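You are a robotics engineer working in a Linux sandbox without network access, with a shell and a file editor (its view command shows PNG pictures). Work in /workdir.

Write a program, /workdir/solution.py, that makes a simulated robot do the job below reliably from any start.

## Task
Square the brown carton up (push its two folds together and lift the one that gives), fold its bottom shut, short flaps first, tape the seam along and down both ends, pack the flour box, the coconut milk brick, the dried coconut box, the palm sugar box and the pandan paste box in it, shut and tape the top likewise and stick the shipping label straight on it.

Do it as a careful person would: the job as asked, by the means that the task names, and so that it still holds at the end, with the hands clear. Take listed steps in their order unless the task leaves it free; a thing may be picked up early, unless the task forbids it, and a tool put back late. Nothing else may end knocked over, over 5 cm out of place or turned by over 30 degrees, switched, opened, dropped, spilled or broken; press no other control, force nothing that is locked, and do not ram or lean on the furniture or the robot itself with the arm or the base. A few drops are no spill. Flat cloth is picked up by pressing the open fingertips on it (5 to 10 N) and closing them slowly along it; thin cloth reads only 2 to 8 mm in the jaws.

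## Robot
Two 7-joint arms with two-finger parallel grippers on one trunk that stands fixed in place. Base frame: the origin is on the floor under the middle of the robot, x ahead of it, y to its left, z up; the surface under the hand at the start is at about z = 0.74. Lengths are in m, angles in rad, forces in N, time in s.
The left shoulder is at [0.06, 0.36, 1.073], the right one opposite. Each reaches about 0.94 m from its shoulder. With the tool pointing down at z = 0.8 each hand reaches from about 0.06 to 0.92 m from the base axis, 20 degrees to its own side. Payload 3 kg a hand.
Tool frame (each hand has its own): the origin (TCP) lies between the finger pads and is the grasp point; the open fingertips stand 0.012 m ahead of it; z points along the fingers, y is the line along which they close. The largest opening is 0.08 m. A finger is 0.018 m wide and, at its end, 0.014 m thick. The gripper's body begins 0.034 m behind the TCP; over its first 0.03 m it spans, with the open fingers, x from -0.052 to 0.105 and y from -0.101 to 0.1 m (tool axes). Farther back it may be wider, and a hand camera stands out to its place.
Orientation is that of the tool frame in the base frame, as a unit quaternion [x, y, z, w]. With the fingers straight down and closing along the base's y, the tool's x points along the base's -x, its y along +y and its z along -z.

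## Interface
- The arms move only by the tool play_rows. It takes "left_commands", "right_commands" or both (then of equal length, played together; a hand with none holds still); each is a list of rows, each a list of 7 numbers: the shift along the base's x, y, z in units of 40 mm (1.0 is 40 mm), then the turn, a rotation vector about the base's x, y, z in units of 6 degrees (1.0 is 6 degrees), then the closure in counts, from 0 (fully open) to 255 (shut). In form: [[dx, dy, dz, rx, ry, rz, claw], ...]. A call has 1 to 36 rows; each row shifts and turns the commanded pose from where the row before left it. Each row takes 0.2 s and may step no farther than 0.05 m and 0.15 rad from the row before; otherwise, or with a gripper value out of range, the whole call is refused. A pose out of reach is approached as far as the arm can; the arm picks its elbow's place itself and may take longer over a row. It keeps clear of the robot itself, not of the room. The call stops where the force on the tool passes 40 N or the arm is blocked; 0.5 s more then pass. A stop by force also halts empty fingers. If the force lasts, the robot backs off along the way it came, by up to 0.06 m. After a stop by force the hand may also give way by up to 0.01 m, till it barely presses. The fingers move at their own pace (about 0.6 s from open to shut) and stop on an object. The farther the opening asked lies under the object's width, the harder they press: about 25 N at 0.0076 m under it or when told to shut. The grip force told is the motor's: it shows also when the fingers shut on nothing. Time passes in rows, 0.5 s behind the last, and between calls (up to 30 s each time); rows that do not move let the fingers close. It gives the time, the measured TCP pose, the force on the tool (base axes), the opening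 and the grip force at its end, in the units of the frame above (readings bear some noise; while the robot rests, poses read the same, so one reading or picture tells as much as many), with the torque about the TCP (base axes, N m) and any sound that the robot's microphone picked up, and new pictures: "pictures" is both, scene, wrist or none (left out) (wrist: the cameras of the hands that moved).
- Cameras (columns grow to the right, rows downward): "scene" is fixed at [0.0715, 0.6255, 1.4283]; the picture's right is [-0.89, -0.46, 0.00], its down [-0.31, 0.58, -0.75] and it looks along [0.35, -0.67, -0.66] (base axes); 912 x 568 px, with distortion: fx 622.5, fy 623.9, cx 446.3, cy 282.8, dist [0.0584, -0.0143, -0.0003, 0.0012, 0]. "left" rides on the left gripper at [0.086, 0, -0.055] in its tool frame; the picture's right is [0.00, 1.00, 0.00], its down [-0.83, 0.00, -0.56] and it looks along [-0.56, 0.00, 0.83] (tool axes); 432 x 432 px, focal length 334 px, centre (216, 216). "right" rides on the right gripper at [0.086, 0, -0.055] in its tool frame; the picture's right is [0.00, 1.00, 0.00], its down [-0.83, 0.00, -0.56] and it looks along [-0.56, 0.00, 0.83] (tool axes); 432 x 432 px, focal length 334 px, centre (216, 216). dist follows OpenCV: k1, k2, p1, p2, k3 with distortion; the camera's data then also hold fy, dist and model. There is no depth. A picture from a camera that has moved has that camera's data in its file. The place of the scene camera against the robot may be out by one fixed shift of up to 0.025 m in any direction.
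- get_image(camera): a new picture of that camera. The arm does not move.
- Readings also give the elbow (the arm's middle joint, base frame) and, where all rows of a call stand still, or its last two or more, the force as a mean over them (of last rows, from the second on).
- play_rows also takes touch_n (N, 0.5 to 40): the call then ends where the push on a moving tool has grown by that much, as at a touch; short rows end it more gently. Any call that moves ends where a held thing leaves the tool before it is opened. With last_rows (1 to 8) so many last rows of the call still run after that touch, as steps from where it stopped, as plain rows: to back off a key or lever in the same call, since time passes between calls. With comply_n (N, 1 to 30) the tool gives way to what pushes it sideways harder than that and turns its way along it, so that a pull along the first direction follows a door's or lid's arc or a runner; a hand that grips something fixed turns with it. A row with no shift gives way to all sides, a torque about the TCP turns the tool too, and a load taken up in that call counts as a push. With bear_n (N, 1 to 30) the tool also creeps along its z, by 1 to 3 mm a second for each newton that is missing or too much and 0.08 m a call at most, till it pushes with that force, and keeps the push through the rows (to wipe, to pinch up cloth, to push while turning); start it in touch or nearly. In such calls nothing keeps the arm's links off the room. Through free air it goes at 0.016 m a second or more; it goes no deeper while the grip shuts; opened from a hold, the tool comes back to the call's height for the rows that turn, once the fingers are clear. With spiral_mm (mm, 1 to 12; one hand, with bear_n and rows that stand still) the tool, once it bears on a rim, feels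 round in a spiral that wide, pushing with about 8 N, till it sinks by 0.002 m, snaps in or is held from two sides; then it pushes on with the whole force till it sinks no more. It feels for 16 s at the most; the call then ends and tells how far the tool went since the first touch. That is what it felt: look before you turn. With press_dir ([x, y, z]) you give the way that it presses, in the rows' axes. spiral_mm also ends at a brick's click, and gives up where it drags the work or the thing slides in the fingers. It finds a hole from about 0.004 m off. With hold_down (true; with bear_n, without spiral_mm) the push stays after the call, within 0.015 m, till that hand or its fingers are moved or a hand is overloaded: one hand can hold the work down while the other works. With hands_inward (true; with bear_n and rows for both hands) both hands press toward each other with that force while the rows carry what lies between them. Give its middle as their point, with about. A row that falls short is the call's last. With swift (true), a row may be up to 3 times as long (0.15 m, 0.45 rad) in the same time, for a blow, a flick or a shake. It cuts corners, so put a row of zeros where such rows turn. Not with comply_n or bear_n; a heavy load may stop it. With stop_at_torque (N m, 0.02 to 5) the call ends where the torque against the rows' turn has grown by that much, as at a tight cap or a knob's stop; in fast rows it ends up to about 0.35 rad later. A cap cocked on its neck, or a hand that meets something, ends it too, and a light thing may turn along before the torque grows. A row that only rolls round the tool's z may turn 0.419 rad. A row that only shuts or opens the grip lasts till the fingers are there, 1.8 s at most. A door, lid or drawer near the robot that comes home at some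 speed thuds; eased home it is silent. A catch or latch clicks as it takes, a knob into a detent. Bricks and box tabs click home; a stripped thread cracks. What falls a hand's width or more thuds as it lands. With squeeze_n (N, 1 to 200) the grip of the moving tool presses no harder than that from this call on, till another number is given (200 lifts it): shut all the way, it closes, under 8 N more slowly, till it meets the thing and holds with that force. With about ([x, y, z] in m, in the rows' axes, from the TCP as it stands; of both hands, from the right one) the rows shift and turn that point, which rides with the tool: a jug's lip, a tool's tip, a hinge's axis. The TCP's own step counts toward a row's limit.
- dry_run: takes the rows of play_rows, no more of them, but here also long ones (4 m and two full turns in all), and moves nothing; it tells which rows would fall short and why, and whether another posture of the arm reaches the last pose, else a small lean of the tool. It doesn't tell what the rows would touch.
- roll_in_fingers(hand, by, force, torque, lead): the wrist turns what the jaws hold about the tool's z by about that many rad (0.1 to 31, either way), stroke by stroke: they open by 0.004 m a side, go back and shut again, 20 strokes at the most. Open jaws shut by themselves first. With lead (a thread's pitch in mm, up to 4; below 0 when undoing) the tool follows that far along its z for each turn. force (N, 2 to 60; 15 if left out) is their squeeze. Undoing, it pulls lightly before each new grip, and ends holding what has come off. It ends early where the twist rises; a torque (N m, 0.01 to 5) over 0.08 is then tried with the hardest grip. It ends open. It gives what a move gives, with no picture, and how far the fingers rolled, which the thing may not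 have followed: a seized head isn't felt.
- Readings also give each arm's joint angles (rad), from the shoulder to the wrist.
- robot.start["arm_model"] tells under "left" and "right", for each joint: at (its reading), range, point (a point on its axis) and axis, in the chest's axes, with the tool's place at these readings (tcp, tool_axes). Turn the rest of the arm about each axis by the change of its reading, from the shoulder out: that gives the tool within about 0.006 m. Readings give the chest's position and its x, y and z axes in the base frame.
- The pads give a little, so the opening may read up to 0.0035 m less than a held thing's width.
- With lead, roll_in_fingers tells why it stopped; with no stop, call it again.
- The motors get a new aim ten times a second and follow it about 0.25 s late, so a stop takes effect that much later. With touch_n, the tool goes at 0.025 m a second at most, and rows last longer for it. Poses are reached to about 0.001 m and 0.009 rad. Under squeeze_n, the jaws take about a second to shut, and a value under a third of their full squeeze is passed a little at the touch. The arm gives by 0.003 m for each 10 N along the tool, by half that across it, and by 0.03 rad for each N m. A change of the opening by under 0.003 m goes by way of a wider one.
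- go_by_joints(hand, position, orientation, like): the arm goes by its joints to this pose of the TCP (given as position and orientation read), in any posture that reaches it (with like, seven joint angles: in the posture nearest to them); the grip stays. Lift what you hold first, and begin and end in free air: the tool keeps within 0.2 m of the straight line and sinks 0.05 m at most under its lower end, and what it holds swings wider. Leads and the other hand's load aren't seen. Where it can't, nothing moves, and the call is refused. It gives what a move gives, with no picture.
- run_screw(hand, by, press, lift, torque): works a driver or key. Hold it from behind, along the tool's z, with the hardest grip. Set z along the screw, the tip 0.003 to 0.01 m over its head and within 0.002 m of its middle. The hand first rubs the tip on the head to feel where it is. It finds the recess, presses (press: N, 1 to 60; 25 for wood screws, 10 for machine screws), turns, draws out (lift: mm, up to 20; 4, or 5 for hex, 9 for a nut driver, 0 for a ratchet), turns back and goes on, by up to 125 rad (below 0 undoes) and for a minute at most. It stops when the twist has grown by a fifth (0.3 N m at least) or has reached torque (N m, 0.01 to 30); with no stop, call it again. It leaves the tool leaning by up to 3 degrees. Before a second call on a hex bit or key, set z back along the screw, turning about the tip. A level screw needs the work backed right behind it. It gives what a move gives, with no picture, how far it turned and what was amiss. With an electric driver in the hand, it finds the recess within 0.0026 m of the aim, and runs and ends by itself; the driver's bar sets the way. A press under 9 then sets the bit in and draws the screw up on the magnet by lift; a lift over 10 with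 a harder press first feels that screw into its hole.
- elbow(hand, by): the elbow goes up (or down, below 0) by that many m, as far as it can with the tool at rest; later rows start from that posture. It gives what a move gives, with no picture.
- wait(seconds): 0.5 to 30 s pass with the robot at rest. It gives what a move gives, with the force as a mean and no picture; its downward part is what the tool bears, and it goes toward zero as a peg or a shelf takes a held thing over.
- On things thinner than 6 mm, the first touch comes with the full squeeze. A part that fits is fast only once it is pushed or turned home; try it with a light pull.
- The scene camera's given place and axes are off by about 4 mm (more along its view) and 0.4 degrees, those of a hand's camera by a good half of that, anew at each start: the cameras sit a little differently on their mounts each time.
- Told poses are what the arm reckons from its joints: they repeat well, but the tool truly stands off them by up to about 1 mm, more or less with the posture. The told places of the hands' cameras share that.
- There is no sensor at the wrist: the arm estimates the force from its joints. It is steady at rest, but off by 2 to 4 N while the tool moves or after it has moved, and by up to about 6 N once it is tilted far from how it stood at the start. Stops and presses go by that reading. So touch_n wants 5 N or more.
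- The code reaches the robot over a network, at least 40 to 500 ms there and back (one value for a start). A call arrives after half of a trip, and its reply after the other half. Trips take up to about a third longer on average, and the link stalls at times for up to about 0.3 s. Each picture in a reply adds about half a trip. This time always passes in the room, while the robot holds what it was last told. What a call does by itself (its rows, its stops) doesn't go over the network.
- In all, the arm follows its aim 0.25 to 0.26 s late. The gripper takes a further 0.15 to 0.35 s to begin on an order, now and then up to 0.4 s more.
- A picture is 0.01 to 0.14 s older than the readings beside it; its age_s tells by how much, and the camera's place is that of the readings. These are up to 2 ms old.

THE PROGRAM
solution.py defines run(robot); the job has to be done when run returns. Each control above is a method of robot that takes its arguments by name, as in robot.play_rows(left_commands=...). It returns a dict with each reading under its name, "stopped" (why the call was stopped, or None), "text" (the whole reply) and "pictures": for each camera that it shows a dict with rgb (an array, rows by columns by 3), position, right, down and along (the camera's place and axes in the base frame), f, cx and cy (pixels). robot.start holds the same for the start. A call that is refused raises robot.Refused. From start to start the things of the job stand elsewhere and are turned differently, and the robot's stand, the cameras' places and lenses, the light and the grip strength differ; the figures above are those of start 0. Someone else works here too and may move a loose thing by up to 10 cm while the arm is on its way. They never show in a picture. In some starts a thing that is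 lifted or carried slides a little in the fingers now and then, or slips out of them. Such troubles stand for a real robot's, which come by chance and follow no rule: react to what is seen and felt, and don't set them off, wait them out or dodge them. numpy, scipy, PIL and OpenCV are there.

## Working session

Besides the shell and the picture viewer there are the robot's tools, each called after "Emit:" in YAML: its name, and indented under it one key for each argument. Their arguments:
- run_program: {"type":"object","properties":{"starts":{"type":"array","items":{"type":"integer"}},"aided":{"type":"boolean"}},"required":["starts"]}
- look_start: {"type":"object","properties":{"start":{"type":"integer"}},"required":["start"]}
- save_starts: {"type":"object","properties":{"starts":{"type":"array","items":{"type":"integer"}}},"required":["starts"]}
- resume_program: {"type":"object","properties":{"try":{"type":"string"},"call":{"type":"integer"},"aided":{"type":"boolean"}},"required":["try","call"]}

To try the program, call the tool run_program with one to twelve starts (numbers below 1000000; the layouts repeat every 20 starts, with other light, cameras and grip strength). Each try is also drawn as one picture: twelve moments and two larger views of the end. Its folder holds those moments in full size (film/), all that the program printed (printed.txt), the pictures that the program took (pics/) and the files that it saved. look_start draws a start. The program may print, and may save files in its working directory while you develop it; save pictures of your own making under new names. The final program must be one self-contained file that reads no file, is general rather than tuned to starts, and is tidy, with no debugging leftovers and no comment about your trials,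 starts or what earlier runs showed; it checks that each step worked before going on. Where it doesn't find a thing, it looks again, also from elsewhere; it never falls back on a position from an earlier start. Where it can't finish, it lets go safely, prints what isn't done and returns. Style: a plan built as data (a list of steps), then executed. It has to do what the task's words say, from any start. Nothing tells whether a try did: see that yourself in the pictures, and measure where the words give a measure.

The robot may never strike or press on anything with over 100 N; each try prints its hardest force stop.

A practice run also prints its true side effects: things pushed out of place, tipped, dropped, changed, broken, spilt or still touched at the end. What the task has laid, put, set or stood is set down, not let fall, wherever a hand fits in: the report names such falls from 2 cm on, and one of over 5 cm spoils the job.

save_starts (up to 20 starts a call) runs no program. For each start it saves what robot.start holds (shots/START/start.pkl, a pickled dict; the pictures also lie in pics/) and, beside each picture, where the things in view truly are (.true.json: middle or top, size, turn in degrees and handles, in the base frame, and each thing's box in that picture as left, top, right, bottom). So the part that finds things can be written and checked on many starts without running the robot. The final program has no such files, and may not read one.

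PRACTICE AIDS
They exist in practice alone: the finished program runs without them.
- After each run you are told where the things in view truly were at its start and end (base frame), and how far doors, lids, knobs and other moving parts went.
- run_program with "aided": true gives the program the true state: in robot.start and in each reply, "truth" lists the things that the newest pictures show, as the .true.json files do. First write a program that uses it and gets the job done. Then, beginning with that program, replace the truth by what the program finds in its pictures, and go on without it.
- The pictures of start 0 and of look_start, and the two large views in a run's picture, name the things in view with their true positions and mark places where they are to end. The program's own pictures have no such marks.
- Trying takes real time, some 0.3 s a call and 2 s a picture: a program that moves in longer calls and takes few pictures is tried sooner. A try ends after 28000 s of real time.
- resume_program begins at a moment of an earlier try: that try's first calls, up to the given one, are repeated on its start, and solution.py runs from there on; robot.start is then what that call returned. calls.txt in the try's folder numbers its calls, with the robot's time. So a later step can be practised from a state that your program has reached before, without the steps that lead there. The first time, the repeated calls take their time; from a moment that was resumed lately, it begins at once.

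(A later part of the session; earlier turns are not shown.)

```bash
cd /workdir && cat src/carton.py
```

```text
SQUARING_SHIFT = 0.085                        # the carton slides this far to the right as it rises, away from the boxes
RESTING = (65, 49)                            # where folded short and long flaps spring back to
CLAMP_OPENING, CLAMP_FORCE = 0.03, 12
# Holds of the carton: how far the hands are spun about its length at the start and at the end, and the spot that they press on.
ONTO_TOP, ONTO_SIDE, ONTO_BOTTOM = ((0, -90), (-0.014, 0.02)), ((-90, 0), (-0.022, 0.02)), ((-90, 0), (0.033, 0.06))
BOTTOM_UP, TOP_UP = ((-25, -25), (-0.014, 0)), ((-25, -25), (0.028, 0))


def left_stop(c, u, a):
    """The left hand as a stop behind the lower left fold, while the end walls stand at a degrees."""
    lean, high = np.interp(a, [85, 106], [8, 17]), np.interp(a, [80, 106], [0, 0.011])
    R, heel = tool(u * sd(lean) - UP * cd(lean), -u), A([-0.009, 0, TIP])
    body = [R @ ([-0.052, 0, z] - heel) for z in (-0.05, -0.088)]
    along = min(0, *((q[2] + high) * cd(a) / sd(a) - q @ u for q in body))
    return c + u * (along - LENGTH / 2 - 0.004) + UP * (high + 0.004) - R @ heel, R


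def vee(c, u, a, out=0., lift=0., gap=0.034):
    """The right hand with the upper right fold between its fingertips."""
    slope, mid = max(a / 2, 40), u * cd(a / 2) + UP * sd(a / 2)
    wall, axis = u * cd(a) + UP * sd(a), u * cd(slope) + UP * sd(slope)
    fold = c + u * LENGTH / 2 + UP * BOARD + wall * WIDTH + mid * BOARD / sd(a / 2)
    tips = fold - (u * cd(a - slope) + wall * cd(slope)) * gap / 2 / sd(a)
    return tips + axis * (TIP + out) + UP * lift, tool(-axis, np.cross(u, UP)), claw(gap)


def clamp(centre, yaw, roll, spin, grip, gap, lean=45):
    """Both hands against the end walls; grip: the spot on them, toward the top and toward the wall that was uppermost."""
    u = heading(yaw)
    at = centre + turn(u, roll) @ (heading(yaw + 90) * grip[0] + UP * grip[1])
    return {h: (at + s * u * (LENGTH / 2 + BOARD + 0.0143 + gap), turn(u, spin) @ tool(-s * u * sd(lean) - UP * cd(lean), s * u),
                claw(CLAMP_OPENING)) for h, s in SIDES}


def flap_push(rim, u, side, angle, clear=0.):
    """Shut fingers on a long flap (side -1 near, +1 far) that stands at this angle."""
    w = np.cross(UP, u) * side
    azimuth, lean = (np.interp(angle, [0, 60], [-78, -50]), 40) if side > 0 else (-70, 25)
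    ahead = turn(UP, azimuth) @ -w
    R = tool(ahead * sd(lean) - UP * cd(lean), -ahead)
    up, out = UP * cd(angle) - w * sd(angle), w * cd(angle) + UP * sd(angle)
    point = rim + w * WIDTH / 2 + u * side * 0.04 + up * np.interp(angle, [20, 70, 90], [0.072, 0.042, 0.034]) + out * (BOARD + clear)
    foremost = min(R @ A([x, y, 0]) @ out for x in (-0.008, 0.008) for y in (-0.014, 0.014))
    return point - R[:, 2] * TIP - out * foremost, R, 255


class Folder(Bench):
    """Squares, turns and folds the carton."""

    def both(self, poses, **options):
        return self.path(**{h: [pose[h] for pose in poses] for h in HANDS}, **options)

    def base(self):
        c, u, _ = self.carton()
        return A([*c[:2], TABLE]), u

    def measure_shear(self, angles, reach=0.02):
        """The right camera looks into the carton's open end to see how far its end walls have risen."""
        c, u = self.base()
        target = c + u * 0.07 + UP * 0.07
        views = self.look(right=view_pose(target + np.cross(u, UP) * 0.2 + UP * 0.27, target, -u))
        found = [(*fit(views, carton_shape(0, a), self.places['carton'], reach, 5, starts=1), a) for a in angles]
        self.places['carton'], score, self.shear = max(found, key=lambda f: f[1])
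        note('   shear', self.shear, ' '.join(f'{f[1]:.2f}' for f in found))  #dev
        self.places['carton'] = vouch(self, 'carton', self.places['carton'], score, 0.004)  #dev

    def push_folds_together(self):
        """Pushes the folds together, lifts the right one and swings the end walls past upright."""
        if self.troubled:
            self.measure_shear([2, *range(10, 80, 4)], 0.06)
            if self.shear > 20:
                return
        for _ in range(3):
            c, u = self.base()
            if self.match_carton(self.look(**{h: (c + u * (0.085 + s * 0.16) + UP * 0.25, tool(-UP, s * u)) for h, s in SIDES})) < 0.03:
                break
        c, u = self.base()
        z = u * sd(8) - UP * cd(8)
        beside = {'left': c - u * (LENGTH / 2 + 0.013) + UP * 0.003, 'right': c + u * (LENGTH / 2 + WIDTH + 0.015) + UP * 0.005}

        def hands(inward, up, clearing=0.):
            return {h: (beside[h] - s * u * inward - u * clearing * (s < 0) + UP * up - z * TIP, tool(z, s * u), 110) for h, s in SIDES}

        self.both([hands(0.02, 0.1), hands(0.02, 0.03)])
        self.both([hands(0.02, 0.015), hands(0, 0.015, 0.008), hands(0, 0.012), hands(0, 0)], step=0.004, hold=1)
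        show(self, 'beside')  #dev
        require(self.by('right', -u * 0.03, step=0.002, touch_n=7), 'the folds were not where they were seen')
        fold = self.p['right'] + self.R['right'] @ A([-0.009, 0, 0.006]) - u * 0.003
        show(self, 'touch')  #dev
        self.by('right', -u * 0.005, step=0.002)
        self.by('right', UP * 0.012, step=0.003)
        self.by('right', -u * 0.012, step=0.002, hold=2)
        show(self, 'given')  #dev

        def swing(a, shift, most):
            lean = np.interp(a, [10, 60, 120], [-8, -5, 0])
            Ra = tool(-u * sd(lean) - UP * cd(lean), u)
            contact = A([-0.009, 0, np.interp(most, [75, 103], [0.006, -0.008])])
            at = fold + u * (shift + WIDTH * (cd(a) - cd(2))) + UP * WIDTH * (sd(a) - sd(2))
            return {'left': left_stop(c + u * shift, u, a), 'right': (at - Ra @ contact, Ra)}

        self.both([swing(a, np.interp(a, [61, 91], [0, SQUARING_SHIFT]), a) for a in range(13, 107, 3)], hold=1)
        show(self, 'risen')  #dev
        self.wait(20)
        self.both([swing(a, SQUARING_SHIFT, 106) for a in range(103, 38, -3)])
        self.by('right', u * 0.03 + UP * 0.07)
        self.places['carton'] = self.places['carton'] + [*(u * SQUARING_SHIFT), 0]
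        self.shear = 55
        self.measure_shear([2, 15, *range(30, 80, 4)])
        require(self.shear > 20, 'the carton has stayed flat')

    def set_square(self):
        """Takes the raised fold between the fingertips and bends the creases well past square, so that they stay."""
        c, u = self.base()

        def swing(start, end, lift, with_stop):
            angles = list(np.linspace(start, end, int(abs(end - start) / 3) + 2)[1:])
            while angles:
                try:
                    return self.path(right=[vee(c, u, a, 0, lift(a)) for a in angles],
                                     left=[left_stop(c, u, a) for a in angles] if with_stop else None)
                except Slipped:                       # the fold shifts between the fingertips, which do not grip it
                    angles = angles[1 + int(np.argmin([np.linalg.norm(vee(c, u, a)[0] - self.p['right']) for a in angles])):]

        if self.troubled:
            self.measure_shear([*range(22, 86, 4), 90], 0.06)
            c, u = self.base()
        stop, R = left_stop(c, u, self.shear)
        if np.linalg.norm(self.p['left'] - stop) > 0.04:
            self.travel(110, left=(stop - u * 0.02 + UP * 0.05, R))
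        self.path(left=[(stop, R)], right=[vee(c, u, self.shear, 0.1, 0.04), vee(c, u, self.shear, 0.05)], step=0.03)
        self.go('right', *vee(c, u, self.shear, 0.002), step=0.01)
        show(self, 'vee')  #dev
        swing(self.shear, 108, lambda a: np.interp(a, [96, 108], [0.002, 0]), True)
        show(self, '112')  #dev
        self.by('left', -u * 0.02 + UP * 0.03, step=0.01)
        self.path(left=[(self.p['left'] - u * 0.03 + UP * 0.12, None), (c - u * 0.18 + UP * 0.3 + [0.03, 0, 0], tool(-UP, -u))])
        swing(108, 133, lambda a: 0, False)
        show(self, '133')  #dev
        self.wait(30)
        swing(133, 82, lambda a: np.interp(a, [85, 105], [0.012, 0]), False)
        self.go('right', *vee(c, u, 82, 0.06, 0.012))
        self.measure_shear([*range(50, 86, 5), 90])
        require(self.shear >= 85, 'the carton does not stay square')
        self.shear = 90

    def free_spot(self, yaw, roll, hands, nearest, merit):
        """The handiest spot for the carton that leaves room for it and for hands at these poses, given about the origin."""
        deep = WIDTH + 2 * BOARD if roll else 2 * (RIM + FLAP)
        footprint = A(spread(UP * (TABLE + 0.003), LENGTH + 2 * BOARD, deep))[::2] @ turn(UP, yaw).T
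        points = np.vstack([footprint, *(hand_hull(pose, CLAMP_OPENING) for pose in hands)])
        nearest = max(nearest, self.front + 0.115)
        spots = A([(x, y, 0) for x in np.arange(nearest, max(nearest, self.front + 0.19) + 0.005, 0.01) for y in np.arange(-0.2, 0.02, 0.01)])
        room = self.room(spots[:, None] + points, self.blocks(['carton']))
        best = (2 * np.minimum(room, 0.012) + merit(spots) - 0.6 * np.sum((spots[:, :2] - HANDY) ** 2, axis=1)).argmax()
        note('   spot', f3(spots[best, :2] * 1000), 'room', round(room[best] * 1000))  #dev
        return spots[best]

    def move_carton(self, yaw, roll, hold, next_hold, nearest, merit=lambda spots: 0):
        """Clamps the carton between the hands, lifts it, turns it to this yaw and roll and sets it down on a free spot."""
        spins, grip = hold
        turning = spins[0] != spins[1]
        self.measure_carton({self.roll, self.rolled_from, roll} if self.troubled and turning else ())
        if turning and self.roll == roll:
            return
        start, from_yaw, from_roll = self.carton()[0], self.places['carton'][3], self.roll
        end = UP * (TABLE + STAND[roll] + 0.0005)
        hands = [*clamp(end, yaw, roll, spins[1], grip, 0.008).values(), *clamp(end, yaw, roll, next_hold[0][0], next_hold[1], 0.008).values()]
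        end = end + self.free_spot(yaw, roll, hands, nearest, merit)
        if not turning and np.linalg.norm(end - start) < 0.012 and abs(yaw - from_yaw) < 3:
            return
        high = TABLE + 0.185 if turning else start[2] + 0.047

        def at(k, z, gap, spun=1., lean=45):
            centre, spin = A([*(start + (end - start) * k)[:2], z]), np.interp(k, [0, 1], spins) * spun
            return clamp(centre, from_yaw + (yaw - from_yaw) * k, from_roll + (roll - from_roll) * k, spin, grip, gap, lean)

        def way_in(k, z):
            """Upright hands come down beside the carton and lean only then, under the shelf."""
            return [at(k, z + 0.16, 0.05, 0, 0), at(k, z + 0.05, 0.04, 0, 15), at(k, z + 0.04, 0.03, 0.3), at(k, z + 0.025, 0.018), at(k, z, 0.012)]

        self.both(way_in(0, start[2]))
        gap = -0.003
        for _ in range(4):
            self.both([at(0, start[2], gap)], step=0.004, hold=3)
            missing = CLAMP_FORCE - (self.force('right') - self.force('left')) @ heading(from_yaw) / 2
            if missing < 2:
                break
            gap -= min(missing * 0.0003, 0.002)
        show(self, f'clamp {gap*1000:.1f}')  #dev
        require(missing < CLAMP_FORCE / 2, 'the carton is not between the hands')
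        self.both([at(0, high, gap)], step=0.02)
        self.both([at(k, high, gap) for k in np.linspace(0, 1, 19)[1:]] + [at(1, end[2] + 0.025, gap)], step=0.02)
        show(self, 'turned')  #dev
        self.rolled_from, self.roll, self.places['carton'] = from_roll, roll, A([*end[:2], TABLE, yaw])
        self.both([at(1, end[2], gap)], step=0.004, hold=2, touch_n=12)
        show(self, 'down')  #dev
        self.path(**{h: [(self.p[h] + s * heading(yaw) * 0.01, None)] for h, s in SIDES}, step=0.002)
        self.both(way_in(1, end[2])[-2::-1], step=0.03)

    def check_flaps(self, pair):
        """Sees whether the short (0) or the long (1) flaps have stayed folded."""
        angles, scores = self.flaps[self.roll > 0], {}
        angles[pair] = RESTING[pair]
        views = self.measure_carton()
        for angles[pair] in (0, RESTING[pair] - 10, RESTING[pair], RESTING[pair] + 10):
            scores[angles[pair]] = fit(views, self.shape('carton'), self.places['carton'], 0.004, 0, 0.002, 1)[1]
        note('   flaps', {k: round(v, 2) for k, v in scores.items()})  #dev
        angles[pair] = max(scores, key=scores.get)
        require(angles[pair] > 0, 'the flaps have not stayed folded')

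    def fold_short_flaps(self, beyond):
        """Both hands fold the short flaps in from the ends, that many degrees past level, and hold them till they set."""
        self.measure_carton()
        c, u, _ = self.carton()

        def hands(inward, height, slope):
            poses = {}
            for h, s in SIDES:
                R = tool(-s * u * cd(slope) - UP * sd(slope), -UP)
                poses[h] = c + s * u * (LENGTH / 2 - inward) + UP * (SHORT_RIM + height) - R @ A([0.009, 0, TIP]), R, claw(0.03)
            return poses

        self.both([hands(-0.07, 0.13, 35), hands(-0.04, 0.07, 25), hands(-0.02, 0.05, 25)])
        self.both([hands(0.012, 0.046, 25), hands(0.028, 0.032, 25), hands(0.028, BOARD, 25)], step=0.006)
        self.both([hands(0.028 * cd(a) + BOARD * sd(a), BOARD * cd(a) - 0.028 * sd(a), max(25, a + 3)) for a in (beyond / 2, beyond)], step=0.003)
        show(self, 'tucked')  #dev
        self.wait(15)
        self.both([hands(0.025, 0.01, 30), hands(0, 0.06, 25)], step=0.01)
        self.both([hands(-0.06, 0.14, 40)])
        self.check_flaps(0)

    def fold_long_flaps(self):
        """The left hand holds both short flaps down until the far flap lies on them, then folds the near one."""
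        self.measure_carton()
        c, u, far = self.carton()
        rim = c + UP * RIM
        hold = rim - far * 0.05 + UP * (TIP - 0.004)
        fold = [(a, 0.) for a in range(0, 91, 10)] + [(90, -0.002)]

        def push(side, angle, clear=0.):
            return flap_push(rim, u, side, angle, clear)

        self.path(right=[(push(1, 0, 0.04)[0] + UP * 0.07 + u * 0.12, turn(UP, 60) @ DOWN, 255)],
                  left=[(hold + far * 0.015 + UP * 0.14, tool(-UP, -far), 0)], squeeze_n=200)
        self.go('left', hold + far * 0.015 + UP * 0.045, step=0.02)
        self.path(left=[(hold + far * 0.012 + UP * 0.028, None), (hold + far * 0.003 + UP * 0.015, None), (hold, None)], step=0.008, hold=1)
        show(self, 'straddle')  #dev
        self.path(right=[(None, push(1, 0)[1]), push(1, 0, 0.04), push(1, 0, 0.015)])
        self.path(right=[push(1, *w) for w in fold], step=0.008, hold=1)
        show(self, 'far shut')  #dev
        self.path(left=[(hold + far * 0.008 + UP * 0.02, None), (hold + far * 0.008 + UP * 0.12, None)], step=0.02)
        self.path(left=[(push(-1, 0, 0.04)[0] + UP * 0.07, *push(-1, 0)[1:]), push(-1, 0, 0.015)])
        self.path(left=[push(-1, *w) for w in fold], step=0.008, hold=1)
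        show(self, 'near shut')  #dev
        self.wait(20)
        self.path(**{h: [push(s, a) for a in (75, 60, 45, 35)] + [(push(s, 35, 0.03)[0] + UP * 0.06 + s * u * 0.1, None)] for h, s in SIDES}, step=0.015)
        self.check_flaps(1)
```

```bash
cd /workdir && cat src/tape.py src/pack.py
```

```text
TAIL = 0.057                                  # how far the roller runs down each end
RIPS = {'first end': 3, 'seam': 9, 'last end': 3}     # how often the tape is heard, at least, when it sticks
TAPING_YAW, TAPING_Y = -49, -0.12             # any farther left, the right wrist would meet the left shoulder
GUN_GRIP = A([0.031, 0, 0.002])
TAKING_PITCH, CARRYING_PITCH = 20, 45         # the gun tips in the fingers until its handle rests against the hand
GUN_WAY = A([0.58, -0.5, 1.2]), tool(heading(17) - UP, [0, -1, 0])


def gun_axes(tilt, travel):
    """The gun with its head down, leading the handle by tilt degrees."""
    x, y = travel * sd(tilt) - UP * cd(tilt), -travel * cd(tilt) - UP * sd(tilt)
    return np.column_stack([x, y, np.cross(x, y)])


def gun_grasp(pitch):
    return tool([sd(pitch), 0, -cd(pitch)], [-1, 0, 0])


def on_handle(place, pitch, up=0.):
    G = turn(UP, place[3])
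    return A([*place[:2], TABLE + GUN_LEVEL + up]) + G @ GUN_GRIP, G @ gun_grasp(pitch)


def over_handle(place):
    """High over the handle, but no nearer to the shoulder than the arm can fold."""
    p, R = on_handle(place, 30, 0.28)
    return A([max(p[0], 0.53), min(p[1], -0.47), p[2]]), R


class Taper(Folder):
    """Works the tape gun with the right hand."""

    gun_home = None                           # where the gun belongs while it is out

    def swing_for_gun(self, hold, nearest):
        """Sets the carton at the slant at which the right arm reaches both ends with the gun."""
        hand = np.vstack([hand_hull(on_handle(self.places['gun'], pitch), 0.06) for pitch in (0, TAKING_PITCH)])

        def merit(spots):
            return np.minimum(self.room_by_carton(hand, spots, TAPING_YAW), 0.012) - 0.2 * np.maximum(0, spots[:, 1] - TAPING_Y)

        self.move_carton(TAPING_YAW, self.roll, hold, hold, nearest, merit)

    def take_gun(self):
        def close_view(place):
            p, R = on_handle(place, 0, 0.15)
            return 'right', (p + heading(place[3]) * 0.015, R)

        place = self.find('gun', close_view)
        self.path(right=[(*on_handle(place, TAKING_PITCH, 0.09), claw(0.055)), on_handle(place, TAKING_PITCH, 0.03)])
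        require(not self.go('right', *on_handle(place, TAKING_PITCH), step=0.005, touch_n=15), 'something is in the way of the handle')
        self.grip('right', 255, squeeze_n=14)
        show(self, 'gun gripped')  #dev
        require(0.016 < self.width('right') < 0.027, 'the fingers have missed the handle')
        self.held, self.holder = 'gun', 'right'
        if self.gun_home is None:
            self.gun_home = place
        self.by('right', UP * 0.095 + heading(place[3]) * 0.01, step=0.008, hold=2)
        self.grip('right', 255, squeeze_n=200)
        self.path(right=[on_handle(place, TAKING_PITCH, 0.15), over_handle(place), GUN_WAY], step=0.03)
        require(0.016 < self.width('right') < 0.027, 'the gun is not in the fingers')

    def put_gun_back(self):
        if self.held != 'gun':
            self.take_gun()
        home = self.gun_home
        self.path(right=[over_handle(home), on_handle(home, TAKING_PITCH, 0.15), on_handle(home, TAKING_PITCH, 0.1)], step=0.03)
        self.go('right', *on_handle(home, TAKING_PITCH, 0.075), step=0.008)
        self.go('right', *on_handle(home, TAKING_PITCH, 0.001), step=0.005, squeeze_n=14, touch_n=15)
        show(self, 'gun down')  #dev
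        self.held, self.gun_home, self.places['gun'] = None, None, home
        self.grip('right', claw(0.05))
        self.path(right=[(self.p['right'] + UP * 0.06, None), on_handle(home, 0, 0.15)], step=0.02, squeeze_n=200)

    def press_down(self, p, R, least, most):
        """The left hand presses the carton down, its fingertips as near to p as a force between these two brings them."""
        p, free = p - R[:, 2] * TIP, self.force('left')[2]
        self.go('left', p + UP * 0.002, R, step=0.008, hold=2)
        for _ in range(5):
            force = self.force('left')[2] - free
            deeper = np.clip(self.pos('left')[2] - p[2] + 0.0008, (least - force) * 0.0004, (most - force) * 0.0004)
            if deeper < 0.0008:
                break
            self.by('left', -UP * min(deeper, 0.005), step=0.002, hold=2)
        show(self, f'held {force:.0f}', ['left'])  #dev
        require(force > least / 2, 'the carton is not under the left hand')

    def run_tape(self):
        """Runs the tape up one end, along the seam and down the other end, and cuts it."""
        c, u, w = self.carton()
        top, t = c + UP * (RIM + BOARD), -u
        end, ride, lift = LENGTH / 2 + BOARD + ROLLER_RADIUS, ROLLER_RADIUS - 0.002, [0.]
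        rips = dict.fromkeys(RIPS, 0)

        def pose(along, up, tilt):
            G = gun_axes(tilt, t)
            return top + t * along + UP * up + G @ (GUN_GRIP - ROLLER), G @ gun_grasp(CARRYING_PITCH)

        def roll(*spots, stretch=None, step=0.005):
            """Moves the roller through these spots; the sound of the tape tells how much of a stretch has stuck."""
            self.sounds = ''
            self.path(right=[pose(*spot) for spot in spots], step=step, spin=0.05, hold=3)
            if stretch:
                rips[stretch] += self.sounds.count('rip')
            _heard[0] = ''; show(self, spots[-1]); note('         ', f3([(self.force('right') - free) @ v for v in (t, w, UP)], 1), 'shift', f3([0, lift[0] * 1000], 1), f"w{self.width('right')*1000:.1f}"); fl(self)  #dev

        def bear(along, tilt, newtons, tries=1):
            """Rolls on along the seam and corrects the height by the force."""
            for _ in range(tries):
                roll((along, ride + lift[0], tilt), stretch='seam')
                missing = newtons - self.force('right')[2] + free[2]
                if abs(missing) < 1.5:
                    return
                lift[0] -= np.clip(missing * 0.0004, -0.003, 0.003)
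                require(lift[0] > -0.016, 'the roller does not meet the carton')

        def wall(side, tilt, heights, stretch):
            """Rolls over an end wall, and back and over again with more pressure where the tape has not stuck."""
            for squeeze in (0.011, 0.014, 0.016):
                roll(*((side * (end - squeeze), up, tilt) for up in heights), stretch=stretch, step=0.004)
                if rips[stretch] >= RIPS[stretch]:
                    break
            return squeeze

        straddling, steadying = tool(-UP, t), tool(-heading(80) * sd(35) - UP * cd(35), heading(80))
        aside = A([c[0] + 0.05, c[1] + 0.42, 1.08]), steadying, 255
        self.path(right=[pose(-end - 0.03, 0.03, 45)], left=[(top + t * 0.08 + UP * 0.2, straddling, 0)])
        self.view('left'); self.view('right'); vouch_gun(self, GUN_GRIP, gun_grasp(45))  #dev
        self.go('left', top + t * 0.08 + UP * 0.1, squeeze_n=200, hold=2)
        self.press_down(top + t * 0.08, straddling, 18, 28)
        self.path(right=[pose(-end - 0.015, 0, 45), pose(-end - 0.01, -TAIL, 45)], step=0.02, hold=3)
        free = self.force('right')
        wall(-1, 45, (-TAIL, -0.012), 'first end')
        require(rips['first end'] > 0, 'the tape does not catch')
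        roll((-end - 0.002, -0.004, 45), (-end - 0.002, 0.012, 30), (-end + 0.008, 0.018, 18), (-0.112, 0.018, 10), step=0.004)
        bear(-0.11, 10, 9, 4)
        bear(-0.05, 10, 9)
        self.flaps[self.roll > 0] = [90, 90]
        self.path(left=[(self.p['left'] + UP * 0.1, None), aside], step=0.03)
        course = [(-0.11, 10), (-0.05, 10), (0, -5), (0.06, -15), (0.09, -20), (0.113, -25)]
        for along, tilt in course[2:]:
            bear(along, tilt, 9)
        if rips['seam'] < RIPS['seam']:
            for along, tilt in course[::-1] + course:
                bear(along, tilt, 11)
        for steep in (-73, -69, -65, -61):
            corner = (0.117, 0.018, -28), (end, 0.016, -50), (end + 0.008, 0.006, steep)
            if self.reaches(right=[pose(*spot) for spot in (*corner, (end + 0.008, -0.014, steep), (end - 0.012, -TAIL, steep))]):
                break
        roll(*corner)
        spot = top + w * 0.045 - t * 0.055
        self.go('left', spot + UP * 0.05 + w * 0.02, hold=2)
        self.press_down(spot, steadying, 17, 22)
        roll((end + 0.008, -0.014, steep))
        squeeze = wall(1, steep, (-0.014, -TAIL), 'last end')
        for tilt in (-54, -47, -41, -36, -31):
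            roll((end - squeeze + 0.005, -TAIL, tilt))
            if 'snap' in self.sounds:
                break
        self.path(right=[pose(end + 0.04, -TAIL, tilt), pose(end + 0.03, 0.04, tilt)], step=0.015)
        note('   unrolled', rips); show(self, 'off')  #dev
        self.path(left=[(spot + UP * 0.06 + w * 0.02, None), aside], step=0.03)
        self.path(right=[pose(0, 0.05, 0), GUN_WAY])
        show(self, 'way')  #dev

    def taped(self):
        """Looks whether tape lies along the seam and down both ends: it is warmer in colour than the card, or it shines."""
        views = self.measure_carton()
        c, u, w = self.carton()
        top = c + UP * (RIM + BOARD)

        def contrast(view, colour, points):
            on, beside = (view.read(view.colours[colour], np.outer(aside, w), A(points)) for aside in ((-0.008, 0, 0.008), (-0.05, -0.04, 0.04, 0.05)))
            return on.mean(0) - np.median(beside, axis=0)

        ends = [contrast(view, 'warmth', [top + s * u * (LENGTH / 2 + BOARD) - UP * down for down in (0.012, 0.03, 0.046)])
                for view, (_, s) in zip(views, SIDES)]
        seam = np.max([contrast(view, colour, [top + u * along for along in np.linspace(-0.105, 0.105, 11)])
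                       for view in views for colour in ('warmth', 'light')], axis=0)
        note('   taped', f3(ends[0] * 100), '|', f3(seam * 100), '|', f3(ends[1] * 100))  #dev
        return np.min(ends) > 0.2 and np.sum(seam < 0.15) < 2

    def tape(self):
        if self.held:
            self.put_gun_back()
        if not (self.troubled and self.flaps[self.roll > 0][1] == 90 and self.taped()):
            self.measure_carton()
            self.take_gun()
            self.run_tape()
        if self.gun_home is not None:
            self.put_gun_back()
        require(self.taped(), 'the tape has not stuck all along')


GRIP_DEPTH = 0.002                            # the TCP under the top of a box
PITCH = 8                                     # the hand leans toward its back in the carton, so that its camera fits in
OFF_CENTRE = 0.0195                           # the TCP from the carton's middle
PACKING_ORDER = list(BOXES)
SCORE_INSIDE = 0.5
DEEPEST = 0.783                               # any deeper, the wrist would meet the flaps


def over_box(place, size, yaw, lean, pitch, shift, rise, up=0.):
    """A hand at a box; shift moves it along the box, as far as the carton allows, and rise makes the grip shallower."""
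    R = turn(UP, yaw) @ DOWN
    at = A([*place[:2], place[2] + size[2] - GRIP_DEPTH - 0.0005 * max(0, abs(lean) - 12) + rise + up]) - R[:, 0] * max(shift, size[0] / 2 - 0.056)
    return at, turn(R[:, 0], lean) @ R @ turn([0, 1, 0], pitch)


class Packer(Taper):
    """Packs the boxes."""

    def opening(self, name):
        return min(0.08, self.sizes[name][1] + 0.013)

    def grasps(self, name, spots):
        """Ways to take a box, as (hand, yaw, lean, pitch, shift, rise), with their room and merit for each spot of the carton."""
        place, size = self.places[name], self.sizes[name]
        blocks = self.blocks([name, 'carton', *PACKING_ORDER[:PACKING_ORDER.index(name)]])
        for shifts, rises in (([0], [0]), ([0, -0.014, 0.012, 0.022], [0, 0.006])):
            ways = [(h, wrap(place[3] + flip - 35) + 35, *rest) for h, s in SIDES if s * place[1] < 0.06 for flip in (0, 180)
                    for rest in itertools.product(range(-18, 19, 6), (PITCH, PITCH - 7, PITCH + 6), shifts, rises) if abs(rest[0]) + 1000 * rest[3] < 19]
            poses = [over_box(place, size, *way[1:]) for way in ways]
            hulls = A([np.vstack([hand_hull(pose, self.opening(name)), wrist_hull(way[0], pose)]) for way, pose in zip(ways, poses)])
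            yaw, lean, pitch, shift, rise = A([way[1:] for way in ways]).T
            strain = np.abs(yaw - [10 if way[0] == 'left' else 30 for way in ways])
            cost = (0.00002 * (strain + lean ** 2) + 0.001 * np.maximum(0, strain - 125) + 0.0002 * np.abs(pitch - PITCH)
                    + 0.2 * np.abs(shift) + 0.4 * rise)
            room = self.room(hulls, blocks)
            best = np.argsort(cost - np.minimum(room, 0.01))[:60]
            if room[best[0]] > 0.005:
                break
        room = np.minimum(room[best], self.room_by_carton(hulls[best], spots, self.places['carton'][3]))
        return [ways[k] for k in best], room, np.minimum(room, 0.01) - cost[best]

    def best_grasp(self, name):
        ways, room, merit = self.grasps(name, [self.places['carton']])
        return ways[merit.argmax()], room[0, merit.argmax()]

    def make_room(self, name):
        """Moves the carton where it is least in the way of taking this box, and of taking the later ones."""
        def merit(spots):
            now, *later = (self.grasps(other, spots)[2].max(1) for other in PACKING_ORDER[PACKING_ORDER.index(name):])
            return 1.5 * now + 0.2 * np.sum(np.clip(later, -0.01, 0.004), axis=0)

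        self.move_carton(-90, 90, TOP_UP, TOP_UP, 0.38, merit)
        self.measure_carton()

    def take_box(self, name, squeeze):
        def close_view(place):
            h = self.best_grasp(name)[0][0]
            other = HANDS[h == 'left']
            if np.linalg.norm(self.p[other] - PARKED[other]) > 0.03:
                self.travel(0, **{other: (PARKED[other], DOWN)})
            R = turn(UP, np.clip(wrap(place[3], 180), -70, 70)) @ DOWN
            return h, (A([*place[:2], 0.91]) + R[:, 0] * 0.02, R)

        place, size = self.find(name, close_view), self.sizes[name]
        (h, *way), room = self.best_grasp(name)
        note('   variant', h, f3(way[:3]), way[3:], round(room * 1000))  #dev
        require(size[2] < 0.06, f'the {name} stands on end')
        require(room > -0.008 or self.troubled, f'there is no room to take the {name}')
        other = HANDS[h == 'left']
        above = over_box(place, size, *way, 0.91 - place[2] - size[2])
        if np.linalg.norm(self.p[other] - PARKED[other]) > 0.03:
            self.travel(0, **{other: (PARKED[other], DOWN)})
            self.travel(**{h: above})
        midway = turn(UP, (wrist_yaw(self.R[h]) + wrist_yaw(above[1])) / 2) @ DOWN
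        self.path(**{h: [(None, midway), (*above, claw(self.opening(name))), over_box(place, size, *way, 0.05)]}, step=0.03)
        self.raise_elbow(h)
        if room > 0.004:
            self.go(h, *over_box(place, size, *way, 0.022), step=0.015)
        blocked = self.go(h, *over_box(place, size, *way), step=0.005, touch_n=8)
        require(not blocked or self.p[h][2] < place[2] + size[2] + 0.0055, f'something is in the way of the {name}')
        self.grip(h, 255, squeeze_n=squeeze)
        show(self, 'gripped')  #dev
        require(abs(self.width(h) - size[1] + 0.002) < 0.007, f'the fingers have missed the {name}')
        self.held, self.holder, self.taken_at = name, h, (self.p[h], self.R[h])
        self.by(h, UP * 0.03, step=0.008)
        return h

    def put_box_back(self):
        h, (p, R) = self.holder, self.taken_at
        self.travel(**{h: (p + UP * 0.04, R)})
        self.go(h, p, step=0.004, touch_n=6)
        self.grip(h, claw(self.opening(self.held)))
        self.held = None

    def stow(self, h, size, side, floor):
        """Lowers the held box into the open carton; side: 0 for the middle, or the end that it is pushed to."""
        c, u, far = self.carton()
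        line, brim = A([*c[:2], 0.]) + far * OFF_CENTRE, c[2] + RIM + FLAP
        upright = tool(-UP * cd(PITCH) - far * sd(PITCH), -far)

        def toward(end, height):
            """The pose that gets farthest to that end."""
            return line + u * end * 0.023 + UP * max(height, DEEPEST), turn(far, -8 * end) @ upright

        self.travel(**{h: (line + UP * (brim + 0.07) - far * 0.012, upright)})
        self.raise_elbow(h)
        self.view(h)  #dev
        way_in = [(line + UP * (brim - down) - far * back, upright) for down, back in ((-0.01, 0.012), (0.05, 0.007), (0.06, -0.002), (0.085, -0.002))]
        require(not self.path(**{h: way_in}, step=0.005, touch_n=15), 'the box does not go in')
        self.path(**{h: [toward(0, brim - 0.095), toward(side, floor + size[2] + 0.012)]}, step=0.012, hold=1)
        show(self, 'in')  #dev
        self.go(h, *toward(side, floor + size[2] - 0.006), step=0.002, touch_n=5)
        show(self, 'set')  #dev
        self.held = None
        self.grip(h, claw(size[1] + (0.014 if side else 0.006)))
        over, low = floor + size[2] + TIP + 0.012, max(floor + size[2] - 0.001, DEEPEST)
        if side:
            self.path(**{h: [(self.p[h] - self.R[h][:, 2] * 0.026 + far * -0.003 + UP * 0.003, None), toward(0, over)]}, step=0.01)
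            self.grip(h, 255, squeeze_n=8)
            self.path(**{h: [toward(-side, over), toward(-side, low), (line + UP * low - u * side * 0.016, upright)]}, step=0.008)
            spreading = [(None, None, claw(w)) for w in (0.015, 0.03, 0.045, 0.06, 0.07, 0.08, 0.08, 0.08)]
            self.path(**{h: [*spreading, (line + UP * low, None)]}, step=0.004, hold=2)
            show(self, 'pushed')  #dev
            self.grip(h, claw(0.06))
        self.path(**{h: [toward(0, over), toward(0, brim - 0.06), (line + UP * (brim + 0.06) - far * 0.008, None)]}, step=0.02)

    def seen_inside(self, h, name, floors):
        """Looks into the carton for a box."""
        c, u, far = self.carton()
        views = self.look(**{h: view_pose(c - far * 0.05 + UP * 0.38, c, -u)})
        if np.linalg.norm(fit(views, self.shape('carton'), self.places['carton'], 0.04, 6, 0.005, 1)[0][:2] - c[:2]) > 0.009:
            self.measure_carton()
            c, u, far = self.carton()
        place, score = max((fit(views, self.shape(name), [*c[:2], floor, bearing(far)], 0.1, 90, 0.006) for floor in floors), key=lambda f: f[1])
        vouch(self, name, place, score, 1)  #dev
        inside = score > SCORE_INSIDE and abs((place[:3] - c) @ u) < LENGTH / 2 and abs((place[:3] - c) @ far) < WIDTH / 2
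        if inside:
            self.places[name] = place
        return inside

    def pack(self, name, squeeze, side, under):
        floor = self.places[under][2] + self.sizes[under][2] if under else TABLE + BOARD * (1 + abs(side))
        if self.held:
            self.put_box_back()
        if self.troubled or not self.packed:
            self.measure_carton()
        if not (self.troubled and self.seen_inside('right', name, {floor, TABLE + 2 * BOARD, TABLE + 0.045})):
            if self.best_grasp(name)[1] < 0.001 or abs(self.places['carton'][3] + 90) > 8:
                self.make_room(name)
            h = self.take_box(name, squeeze)
            self.stow(h, self.sizes[name], side, floor)
            require(self.seen_inside(h, name, [floor]), f'the {name} is not in the carton')
        self.packed.append(name)
```

```bash
cd /workdir && cat src/vision.py src/label.py
```

```text
def blur(image, sigma):
    return cv2.GaussianBlur(image, (0, 0), sigma)


def ramp(x, zero, one):
    return np.clip((x - zero) / (one - zero), 0, 1)


class View:
    """A hand camera's picture as maps of edge direction and of colour, taken relative to the table's brown."""

    def __init__(self, picture, offsets, fingers_open=True):
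        """offsets: what the open fingers have shown so far of how this camera sits on its mount."""
        self.f, self.centre = picture['f'], A([picture['cx'], picture['cy']]) - 0.5
        rgb = np.asarray(picture['rgb'], np.float32) + 4
        self.clear = np.ones(rgb.shape[:2], np.float32)
        self.clear[295:, :112] = self.clear[295:, 320:] = 0          # the open fingers
        log = np.log(blur(rgb, 1.0))
        light, red, yellow = log.mean(2), log[..., 0] - log[..., 1], log[..., 1] - log[..., 2]
        cos = sin = energy = 0
        for channel in (light, blur(1.5 * red, 0.8), blur(1.5 * yellow, 0.8)):
            dx, dy = (cv2.Sobel(channel, -1, *order, scale=0.125) for order in ((1, 0), (0, 1)))
            cos, sin, energy = cos + dx * dx - dy * dy, sin + 2 * dx * dy, energy + dx * dx + dy * dy
        self.edges = np.dstack([cos, sin]) * (0.5 / (blur(energy, 3) + 0.012 ** 2))[..., None]
        self.edges -= blur(self.edges, 5)
        self.eye, self.axes = CAM_AT, CAM_AXES.T
        if fingers_open and len(offsets) < 7:
            offsets.append(self.axes @ self.finger_offset())
        self.axes = A([picture[k] for k in ('right', 'down', 'along')], float)
        self.eye = A(picture['position']) - np.median(offsets, axis=0) @ self.axes
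        self.edges *= self.clear[..., None]
        brown = (red > 0.1) & (red < 0.6) & (yellow > 0.15) & (yellow < 0.6) & (light > 3.4)
        if brown.sum() < 500:
            brown[:] = True
        grain, tint = light - blur(light, 2.5), red + yellow - blur(red + yellow, 2.5)
        printed = ramp(blur(np.abs(grain), 3), 0.02, 0.05)
        blue_print = ramp(blur(grain * tint, 4) / (blur(grain * grain, 4) + 0.001), 0.03, 0.15)
        light, red, yellow = (blur(m - np.median(m[brown]), 1.0) for m in (light, red, yellow))
        grey = ramp(red, -0.12, -0.2) * ramp(yellow, -0.16, -0.26)
        wood = ramp(np.hypot(red, yellow), 0.2, 0.1)
        scarlet = ramp(red, 0.08, 0.25) * ramp(yellow, 0.15, 0.02)
        self.colours = {
            'flour box': ramp(yellow, 0.2, 0.4) * ramp(red, 0.1, 0.02),
            'coconut milk brick': ramp(np.hypot(red - 0.03, yellow + 0.03), 0.25, 0.15) * printed * ramp(blur(light, 3), -0.3, 0),
            'dried coconut box': grey * ramp(blur(light, 2), -0.5, -0.2) * (0.4 * printed + 0.6 * blue_print),
            'palm sugar box': ramp(blur(scarlet, 2), 0.1, 0.5) * printed,
            'pandan paste box': ramp(blur(ramp(red, -0.35, -0.5) * ramp(yellow, -0.25, -0.12), 2), 0.1, 0.5) * printed,
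            'label': grey * ramp(light, -0.1, 0.25), 'feeder': grey * ramp(light, -0.1, -0.4),
            'warmth': red + yellow, 'light': light, 'red': scarlet * (1 - printed), 'orange': ramp(red, 0.05, 0.15) * ramp(yellow, 0.1, 0.25), 'brown': 1 - grey, 'wood': wood}

    def finger_offset(self):
        """How far the open finger pads seem displaced, which shows how the camera sits on its mount."""
        pads, offset = Shape(0.001), np.zeros(3)
        for y in (-0.0502, 0.0502):
            corners = [[0.0082, y * 0.84, 0.0108], [0.0082, y, 0.0108], [0.0082, y, -0.0033], [-0.0111, y, -0.0033], [-0.0111, y * 0.84, -0.0033]]
            for p, q in zip(corners, corners[1:]):
                pads.line(p, q)
        for step, n in ((0.001, 8), (0.0003, 4), (0.0001, 3)):
            shifts = offset + np.stack(np.meshgrid(*[np.arange(-n, n + 1) * step] * 3), -1).reshape(-1, 3)
            offset = shifts[likeness([self], pads, np.zeros(4), shifts, [0], step / 0.0005).argmax()]
        return offset

    def project(self, points):
        local = (points - self.eye) @ self.axes.T
        return self.centre + self.f * local[..., :2] / np.maximum(local[..., 2:], 0.01)

    def read(self, image, origins, points):
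        """The image's values where the points fall, one row for each origin; zero outside the picture."""
        x, y, depth = (np.add.outer(o, p) for o, p in zip(np.float32(self.axes @ (origins - self.eye).T), np.float32(self.axes @ points.T)))
        scale = float(self.f) / np.maximum(depth, 0.01)
        return cv2.remap(image, x * scale + float(self.centre[0]), y * scale + float(self.centre[1]), cv2.INTER_LINEAR)


class Shape:
    """What a thing looks like in its own frame: edges, panels that may hide them, and patches of colour."""

    def __init__(self, spacing):
        self.spacing, self.points, self.directions, self.panels, self.patches = spacing, np.zeros((0, 3)), np.zeros((0, 3)), [], []

    def line(self, p, q):
        p, q = A(p, float), A(q, float)
        n = max(1, round(np.linalg.norm(q - p) / self.spacing))
        self.points = np.vstack([self.points, p + np.outer((np.arange(n) + 0.5) / n, q - p)])
        self.directions = np.vstack([self.directions, np.tile(unit(q - p), (n, 1))])

    def outline(self, corners):
        for p, q in zip(corners, [*corners[1:], corners[0]]):
            self.line(p, q)

    def panel(self, corner, e1, e2, sides='0123'):
        self.panels.append((corner, np.linalg.inv(np.column_stack([e1, e2, unit(np.cross(e1, e2))]))))
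        corners = [corner, corner + e1, corner + e1 + e2, corner + e2]
        for k in map(int, sides):
            self.line(corners[k], corners[(k + 1) % 4])

    def block(self, centre, size):
        x, y, z = np.diag(size)
        low = A(centre) - A(size) / 2
        self.panel(low + z, x, y)
        for corner, along in ((low, x), (low + x, y), (low + x + y, -x), (low + y, -y)):
            self.panel(corner, along, z, '01')

    def patch(self, colour, points, weight):
        self.patches.append((colour, A(points, float), weight))

    def in_sight(self, eye):
        rays = self.points - eye
        seen, lengths = np.ones(len(rays), bool), np.linalg.norm(rays, axis=1)
        for corner, back in self.panels:
            start, step = back @ (eye - corner), rays @ back.T
            k = -start[2] / np.where(np.abs(step[:, 2]) < 1e-9, 1e-9, step[:, 2])
            hit = start[:2] + k[:, None] * step[:, :2]
            seen &= ~((k > 0) & ((1 - k) * lengths > 0.005) & (np.abs(hit - 0.5) < 0.5).all(1))
        return seen


def ring(centre, radius, n=16):
    return [A(centre) + radius * heading(360 * k / n) for k in range(n)]


def rectangle(centre, length, width):
    return [A(centre) + A([x * length, y * width, 0]) / 2 for x, y in ((-1, -1), (1, -1), (1, 1), (-1, 1))]


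def spread(centre, length, width, rim=False):
    """Points over a level rectangle, or along its rim."""
    xs, ys = (np.linspace(-1, 1, max(2, round(side / 0.012) + 1)) for side in (length, width))
    return [A(centre) + A([x * length, y * width, 0]) / 2 for x in xs for y in ys if not rim or max(abs(x), abs(y)) == 1]


def likeness(views, shape, place, shifts, yaws, soften):
    """How well the shape matches the views at place (x, y, z, yaw), for each further yaw and shift."""
    scores = np.zeros((len(yaws), len(shifts)))
    for view in views:
        edges = blur(view.edges, soften) * soften if soften > 1 else view.edges
        colours = [blur(view.colours[colour] * view.clear, soften) for colour, _, _ in shape.patches]
        judged = np.inf
        for row, yaw in zip(scores, yaws):
            if abs(yaw - judged) > 5:
                judged, seen = yaw, shape.in_sight((view.eye - place[:3]) @ turn(UP, place[3] + yaw))
            R, at = turn(UP, place[3] + yaw), place[:3] + shifts
            points = shape.points[seen] @ R.T
            run = view.project(points + place[:3] + shape.directions[seen] @ R.T * 0.001) - view.project(points + place[:3])
            twice = 2 * np.arctan2(run[:, 1], run[:, 0])
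            weights = -np.column_stack([np.cos(twice), np.sin(twice)]) / len(points)
            row += np.einsum('ij,j', view.read(edges, at, points).reshape(len(shifts), -1), np.float32(weights.ravel()))
            for image, (_, spots, weight) in zip(colours, shape.patches):
                row += weight * view.read(image, at, spots @ R.T).mean(1)
    return scores / len(views)


def fit(views, shape, place, reach, swing, step=0.005, starts=3):
    """The best place within reach (m) and swing (degrees) of the given one, and its score."""
    arm = np.linalg.norm(shape.points[:, :2], axis=1).max()

    def search(place, reach, swing, step):
        offsets = np.arange(-round(reach / step), round(reach / step) + 1) * step
        shifts = A([(x, y, 0) for x in offsets for y in offsets])
        yaws = np.linspace(-swing, swing, 2 * round(math.radians(swing) * arm / step / 1.5) + 1)
        scores = likeness(views, shape, place, shifts, yaws, max(step / 0.002, 0.5))
        return place + np.column_stack([shifts, yaws[scores.argmax(0)]]), scores.max(0)

    (rough, merit), results = search(A(place, float), reach, swing, step), []
    for _ in range(starts):
        place = rough[merit.argmax()]
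        merit[np.linalg.norm(rough[:, :2] - place[:2], axis=1) < 1.5 * step] = -1
        for fine in (step / 2.5, step / 6, 0.0004):
            places, scores = search(place, 3 * fine, min(swing, math.degrees(4.5 * fine / arm)), fine)
            place = places[scores.argmax()]
        results.append((place, scores.max()))
    return max(results, key=lambda r: r[1])


def table_edge(views, xs, ys, side):
    """Where among xs the brown of the table ends, toward the robot (side -1) or away from it (+1)."""
    shape = Shape(0.01)
    shape.line([0, ys[0], 0], [0, ys[1], 0])
    for x, weight in ((-0.012, 1), (0.012, -1)):
        shape.patch('brown', [[x * side, y, 0] for y in np.arange(*ys, 0.01)], weight)
    xs = np.arange(*xs, 0.002)
    return xs[likeness(views, shape, A([0, 0, TABLE, 0]), xs[:, None] * [1, 0, 0], [0], 1).argmax()]


def box_shape(name, size):
    length, width, height = size
    shape = Shape(0.004)
    shape.block(UP * height / 2, size)
    shape.patch(name, spread(UP * height, length - 0.008, width - 0.008), 0.6)
    shape.patch(name, spread(UP * height / 2, length + 0.03, width + 0.03, rim=True), -0.4)
    return shape


def label_shape():
    """x runs from the label's free end into its feeder."""
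    shape, top = Shape(0.004), UP * FEEDER[2]
    shape.outline(rectangle(top, *LABEL))
    shape.patch('label', spread(top, LABEL[0] - 0.01, LABEL[1] - 0.01), 0.4)
    shape.patch('feeder', [top + A([x, y, 0]) for x in (-0.01, 0.015, 0.04, 0.068) for y in (-0.048, 0.048)] + [top + A([0.068, 0, 0])], 0.6)
    return shape


def stuck_label_shape():
    shape = Shape(0.004)
    shape.outline(rectangle(np.zeros(3), *LABEL))
    shape.patch('label', spread(np.zeros(3), LABEL[0] - 0.01, LABEL[1] - 0.01), 0.6)
    return shape


def pusher_shape():
    shape = Shape(0.004)
    shape.panel(A([-0.034, -0.029, 0.046]), A([0.068, 0, 0]), A([0, 0.058, 0]))
    shape.block(UP * 0.02, (0.058, 0.048, 0.04))
    shape.outline(ring(UP * 0.078, 0.0135, 14))
    shape.patch('brown', spread(UP * 0.046, 0.06, 0.05), 0.3)
    return shape


def gun_shape():
    shape, handle, roll = Shape(0.005), A([0.0025, 0, GUN_LEVEL + 0.008]), ROLL + UP * 0.056
    shape.outline(rectangle(handle, 0.125, 0.022))
    shape.outline(ring(roll, ROLL_RADIUS, 60))
    shape.outline(ring(roll, 0.037, 44))
    shape.outline(ring(ROLLER + UP * 0.056, ROLLER_RADIUS, 14))
    shape.patch('red', spread(handle, 0.11, 0.008) + ring(roll, 0.025), 0.6)
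    shape.patch('orange', ring(roll, 0.046), 0.4)
    return shape


def carton_shape(roll=90, shear=90, flaps=((0, 0), (0, 0))):
    """x runs along its length. roll: 90 top up, -90 bottom up, 0 on its side with the top toward +y.
    flaps: how far the (short, long) flaps of the bottom and of the top are folded."""
    shape, R = Shape(0.006), turn([1, 0, 0], roll)
    base, side, high = A([LENGTH, 0, 0]), WIDTH * A([cd(shear), 0, sd(shear)]), A([0, 1., 0])
    stand = STAND[roll] if shear == 90 else BOARD
    origin = -base / 2 - side / 2 * (shear == 90)
    for corner, run, long in ((origin, base, 1), (origin + base, side, 0), (origin + base + side, -base, 1), (origin + side, -side, 0)):
        along = unit(run)
        inward, rim = np.cross(along, high), (SHORT_RIM, RIM)[long]
        corner = corner - inward * BOARD / 2
        panels = [(corner - high * RIM, run, high * 2 * RIM, '13')]
        for end, angles in zip((-1, 1), flaps):
            if long or angles[1] < 80:
                out = high * end * cd(angles[long]) + inward * sd(angles[long])
                sides = '123' if angles[long] < 20 else '0123' if angles[long] < 90 else '013'
                panels.append((corner + high * end * rim + along * 0.002, run - along * 0.004, out * FLAP, sides))
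        for p, e1, e2, sides in panels:
            shape.panel(R @ p + UP * stand, R @ e1, R @ e2, sides)
    for end, angles in zip((-1, 1), flaps):
        for z in (-TAPE / 2, TAPE / 2) if angles[1] == 90 else ():
            edge = [R @ [x * (LENGTH / 2 + BOARD), end * (RIM + BOARD - down), z] + UP * stand for x, down in ((-1, 0.04), (-1, 0), (1, 0), (1, 0.04))]
            for p, q in zip(edge, edge[1:]):
                shape.line(p, q)
    return shape


STRIP = LABEL[0] / 3                          # the label bends about a line this far from each end
LABEL_ASIDE = 0.044                           # its middle from the seam


def label_pinch(bend, d, pitch, side):
    """The left hand with the label's free end between its fingertips; d runs from that end along the label."""
    z = d * cd(pitch) - UP * sd(pitch)
    return bend - z * (0.02 + TIP), tool(z, np.cross(UP, d) * side)


class Labeller(Packer):
    """Takes the label from its feeder and sticks it on."""

    def take_label(self):
        def close_view(place):
            R = turn(UP, place[3]) @ DOWN
            return 'left', (A([*place[:2], 0.93]) + R[:, 0] * 0.04, R)

        place = self.find('label', close_view)
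        d = heading(place[3])
        bend = A([*place[:2], TABLE + FEEDER[2] + 0.0015]) - d * STRIP / 2
        side = 1 if place[3] > -8 else -1             # the camera's side that spares the wrist
        at, R = label_pinch(bend, d, 40, side)
        self.path(left=[(at - d * 0.1 + UP * 0.13, None), (at - d * 0.07 + UP * 0.1, R, claw(0.05)), (at - d * 0.05 - UP * 0.004, R)], step=0.03)
        self.path(left=[(at - UP * 0.004, R), (at, R)], step=0.006, hold=1)
        show(self, 'at label')  #dev
        self.grip('left', 255, squeeze_n=200)
        show(self, 'pinched')  #dev
        self.held, self.holder, self.camera_side = 'label', 'left', side
        self.by('left', (UP - d) * 0.1, step=0.004, hold=1)
        show(self, 'pulled')  #dev
        score = fit([self.view('left')], self.shape('label'), place, 0.01, 5, starts=1)[1]
        note('   left in feeder', round(score, 2))  #dev
        if score > LEAST_SCORE['label'] + 0.2:
            raise Slipped('the label has stayed in its feeder')

    def label_on_carton(self):
        """Where the label lies on the carton; None if it is not there."""
        views = self.measure_carton()
        c, u, _ = self.carton()
        place, score = fit(views, stuck_label_shape(), [*c[:2], c[2] + RIM + BOARD, bearing(u)], 0.08, 45)
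        note('   label on', round(score, 2), f3((place[:3] - c) @ turn(UP, bearing(u)) * 1000), round(place[3] - bearing(u), 1), T(self, 'shipping label'))  #dev
        return place if score > LEAST_SCORE['label'] else None

    def stick_label(self):
        """Lays the label down from its far end, beside the seam, and presses it on with the right hand."""
        lying = self.label_on_carton() if self.troubled and not self.held else None
        if not self.held:
            self.measure_carton()
        c, u, far = self.carton()
        middle = c + UP * (RIM + BOARD) + far * LABEL_ASIDE if lying is None else lying[:3]

        def laying(angle, extra=0.):
            bend = middle + u * LABEL[0] / 2 + (UP * sd(angle) - u * cd(angle)) * (2 * STRIP - 0.002) + UP * extra
            return label_pinch(bend, u, 60, self.camera_side)

        def pressing(along, lean, up):
            R = tool(-u * sd(lean) - UP * cd(lean), u)
            return middle + u * along + UP * up - R @ A([0.009, 0, TIP]), R, 255

        def press(along, lean):
            self.path(right=[pressing(along, lean, 0.03), pressing(along, lean, 0.008)], step=0.02)
            require(self.by('right', -UP * 0.016, step=0.002, touch_n=7), 'the carton is not under the right hand')
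            show(self, 'pressed')  #dev

        self.travel(right=(c + u * 0.2 - far * 0.05 + UP * 0.24, tool(-UP, u)))
        if lying is None:
            if not self.held:
                self.take_label()
            self.travel(left=laying(80, 0.05))
            self.view('right')  #dev
            self.held = None
            self.path(left=[laying(80, 0.01), *(laying(a) for a in (80, 70, 60, 50, 40, 30, 20, 10, 3))], step=0.005, hold=1)
            show(self, 'laid')  #dev
        self.go('right', *pressing(STRIP + 0.06, 45, 0.06))
        press(STRIP + 0.005, 45)
        self.grip('left', claw(0.02))
        self.by('left', -u * 0.05 + UP * 0.003, step=0.005)
        self.by('left', -u * 0.08 + UP * 0.12 * (lying is None))
        for along in (0, -STRIP, -STRIP - 0.012):
            self.by('right', UP * 0.03, step=0.015)
            press(along, 20)
        self.by('right', UP * 0.05, step=0.015)
        lying = self.label_on_carton()
        require(lying is not None, 'the label is not on the carton')
        if abs(lying[3] - self.places['carton'][3]) > 5:
            print('The label has stuck askew.')

    def park(self):
        self.travel(0, True, **{h: (PARKED[h], DOWN) for h in HANDS})

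    def recover(self, slipped):
        """After trouble: lets go of what has slipped, draws the hands up and brings the arms into an easy posture."""
        for h in HANDS:
            self.sync(h)
        if slipped or self.held and self.held != 'label' and self.width(self.holder) < 0.012:
            self.held = None
        holder = self.holder if self.held else None
        for h in HANDS:
            with contextlib.suppress(Trouble, self.robot.Refused):
                if h != holder:
                    self.grip(h, claw(min(0.08, self.width(h) + 0.008)))
            with contextlib.suppress(Trouble, self.robot.Refused):
                height = self.p[h][2] + 0.08 if self.held == 'gun' else max(self.p[h][2], 0.91)
                self.go(h, A([*self.p[h][:2], min(height, 1.15)]), step=0.015, roughly=True)
        waiting = list(HANDS)
        for h in HANDS * 2:
            with contextlib.suppress(Trouble, self.robot.Refused):
                if h in waiting and h == holder and self.held == 'gun':
                    self.go(h, *GUN_WAY)
                    waiting.remove(h)
                elif h in waiting:
                    self.travel(None, True, **{h: (PARKED[h], DOWN)})
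                    self.jump(h, PARKED[h], DOWN, EASY_POSTURE)
                    waiting.remove(h)
```

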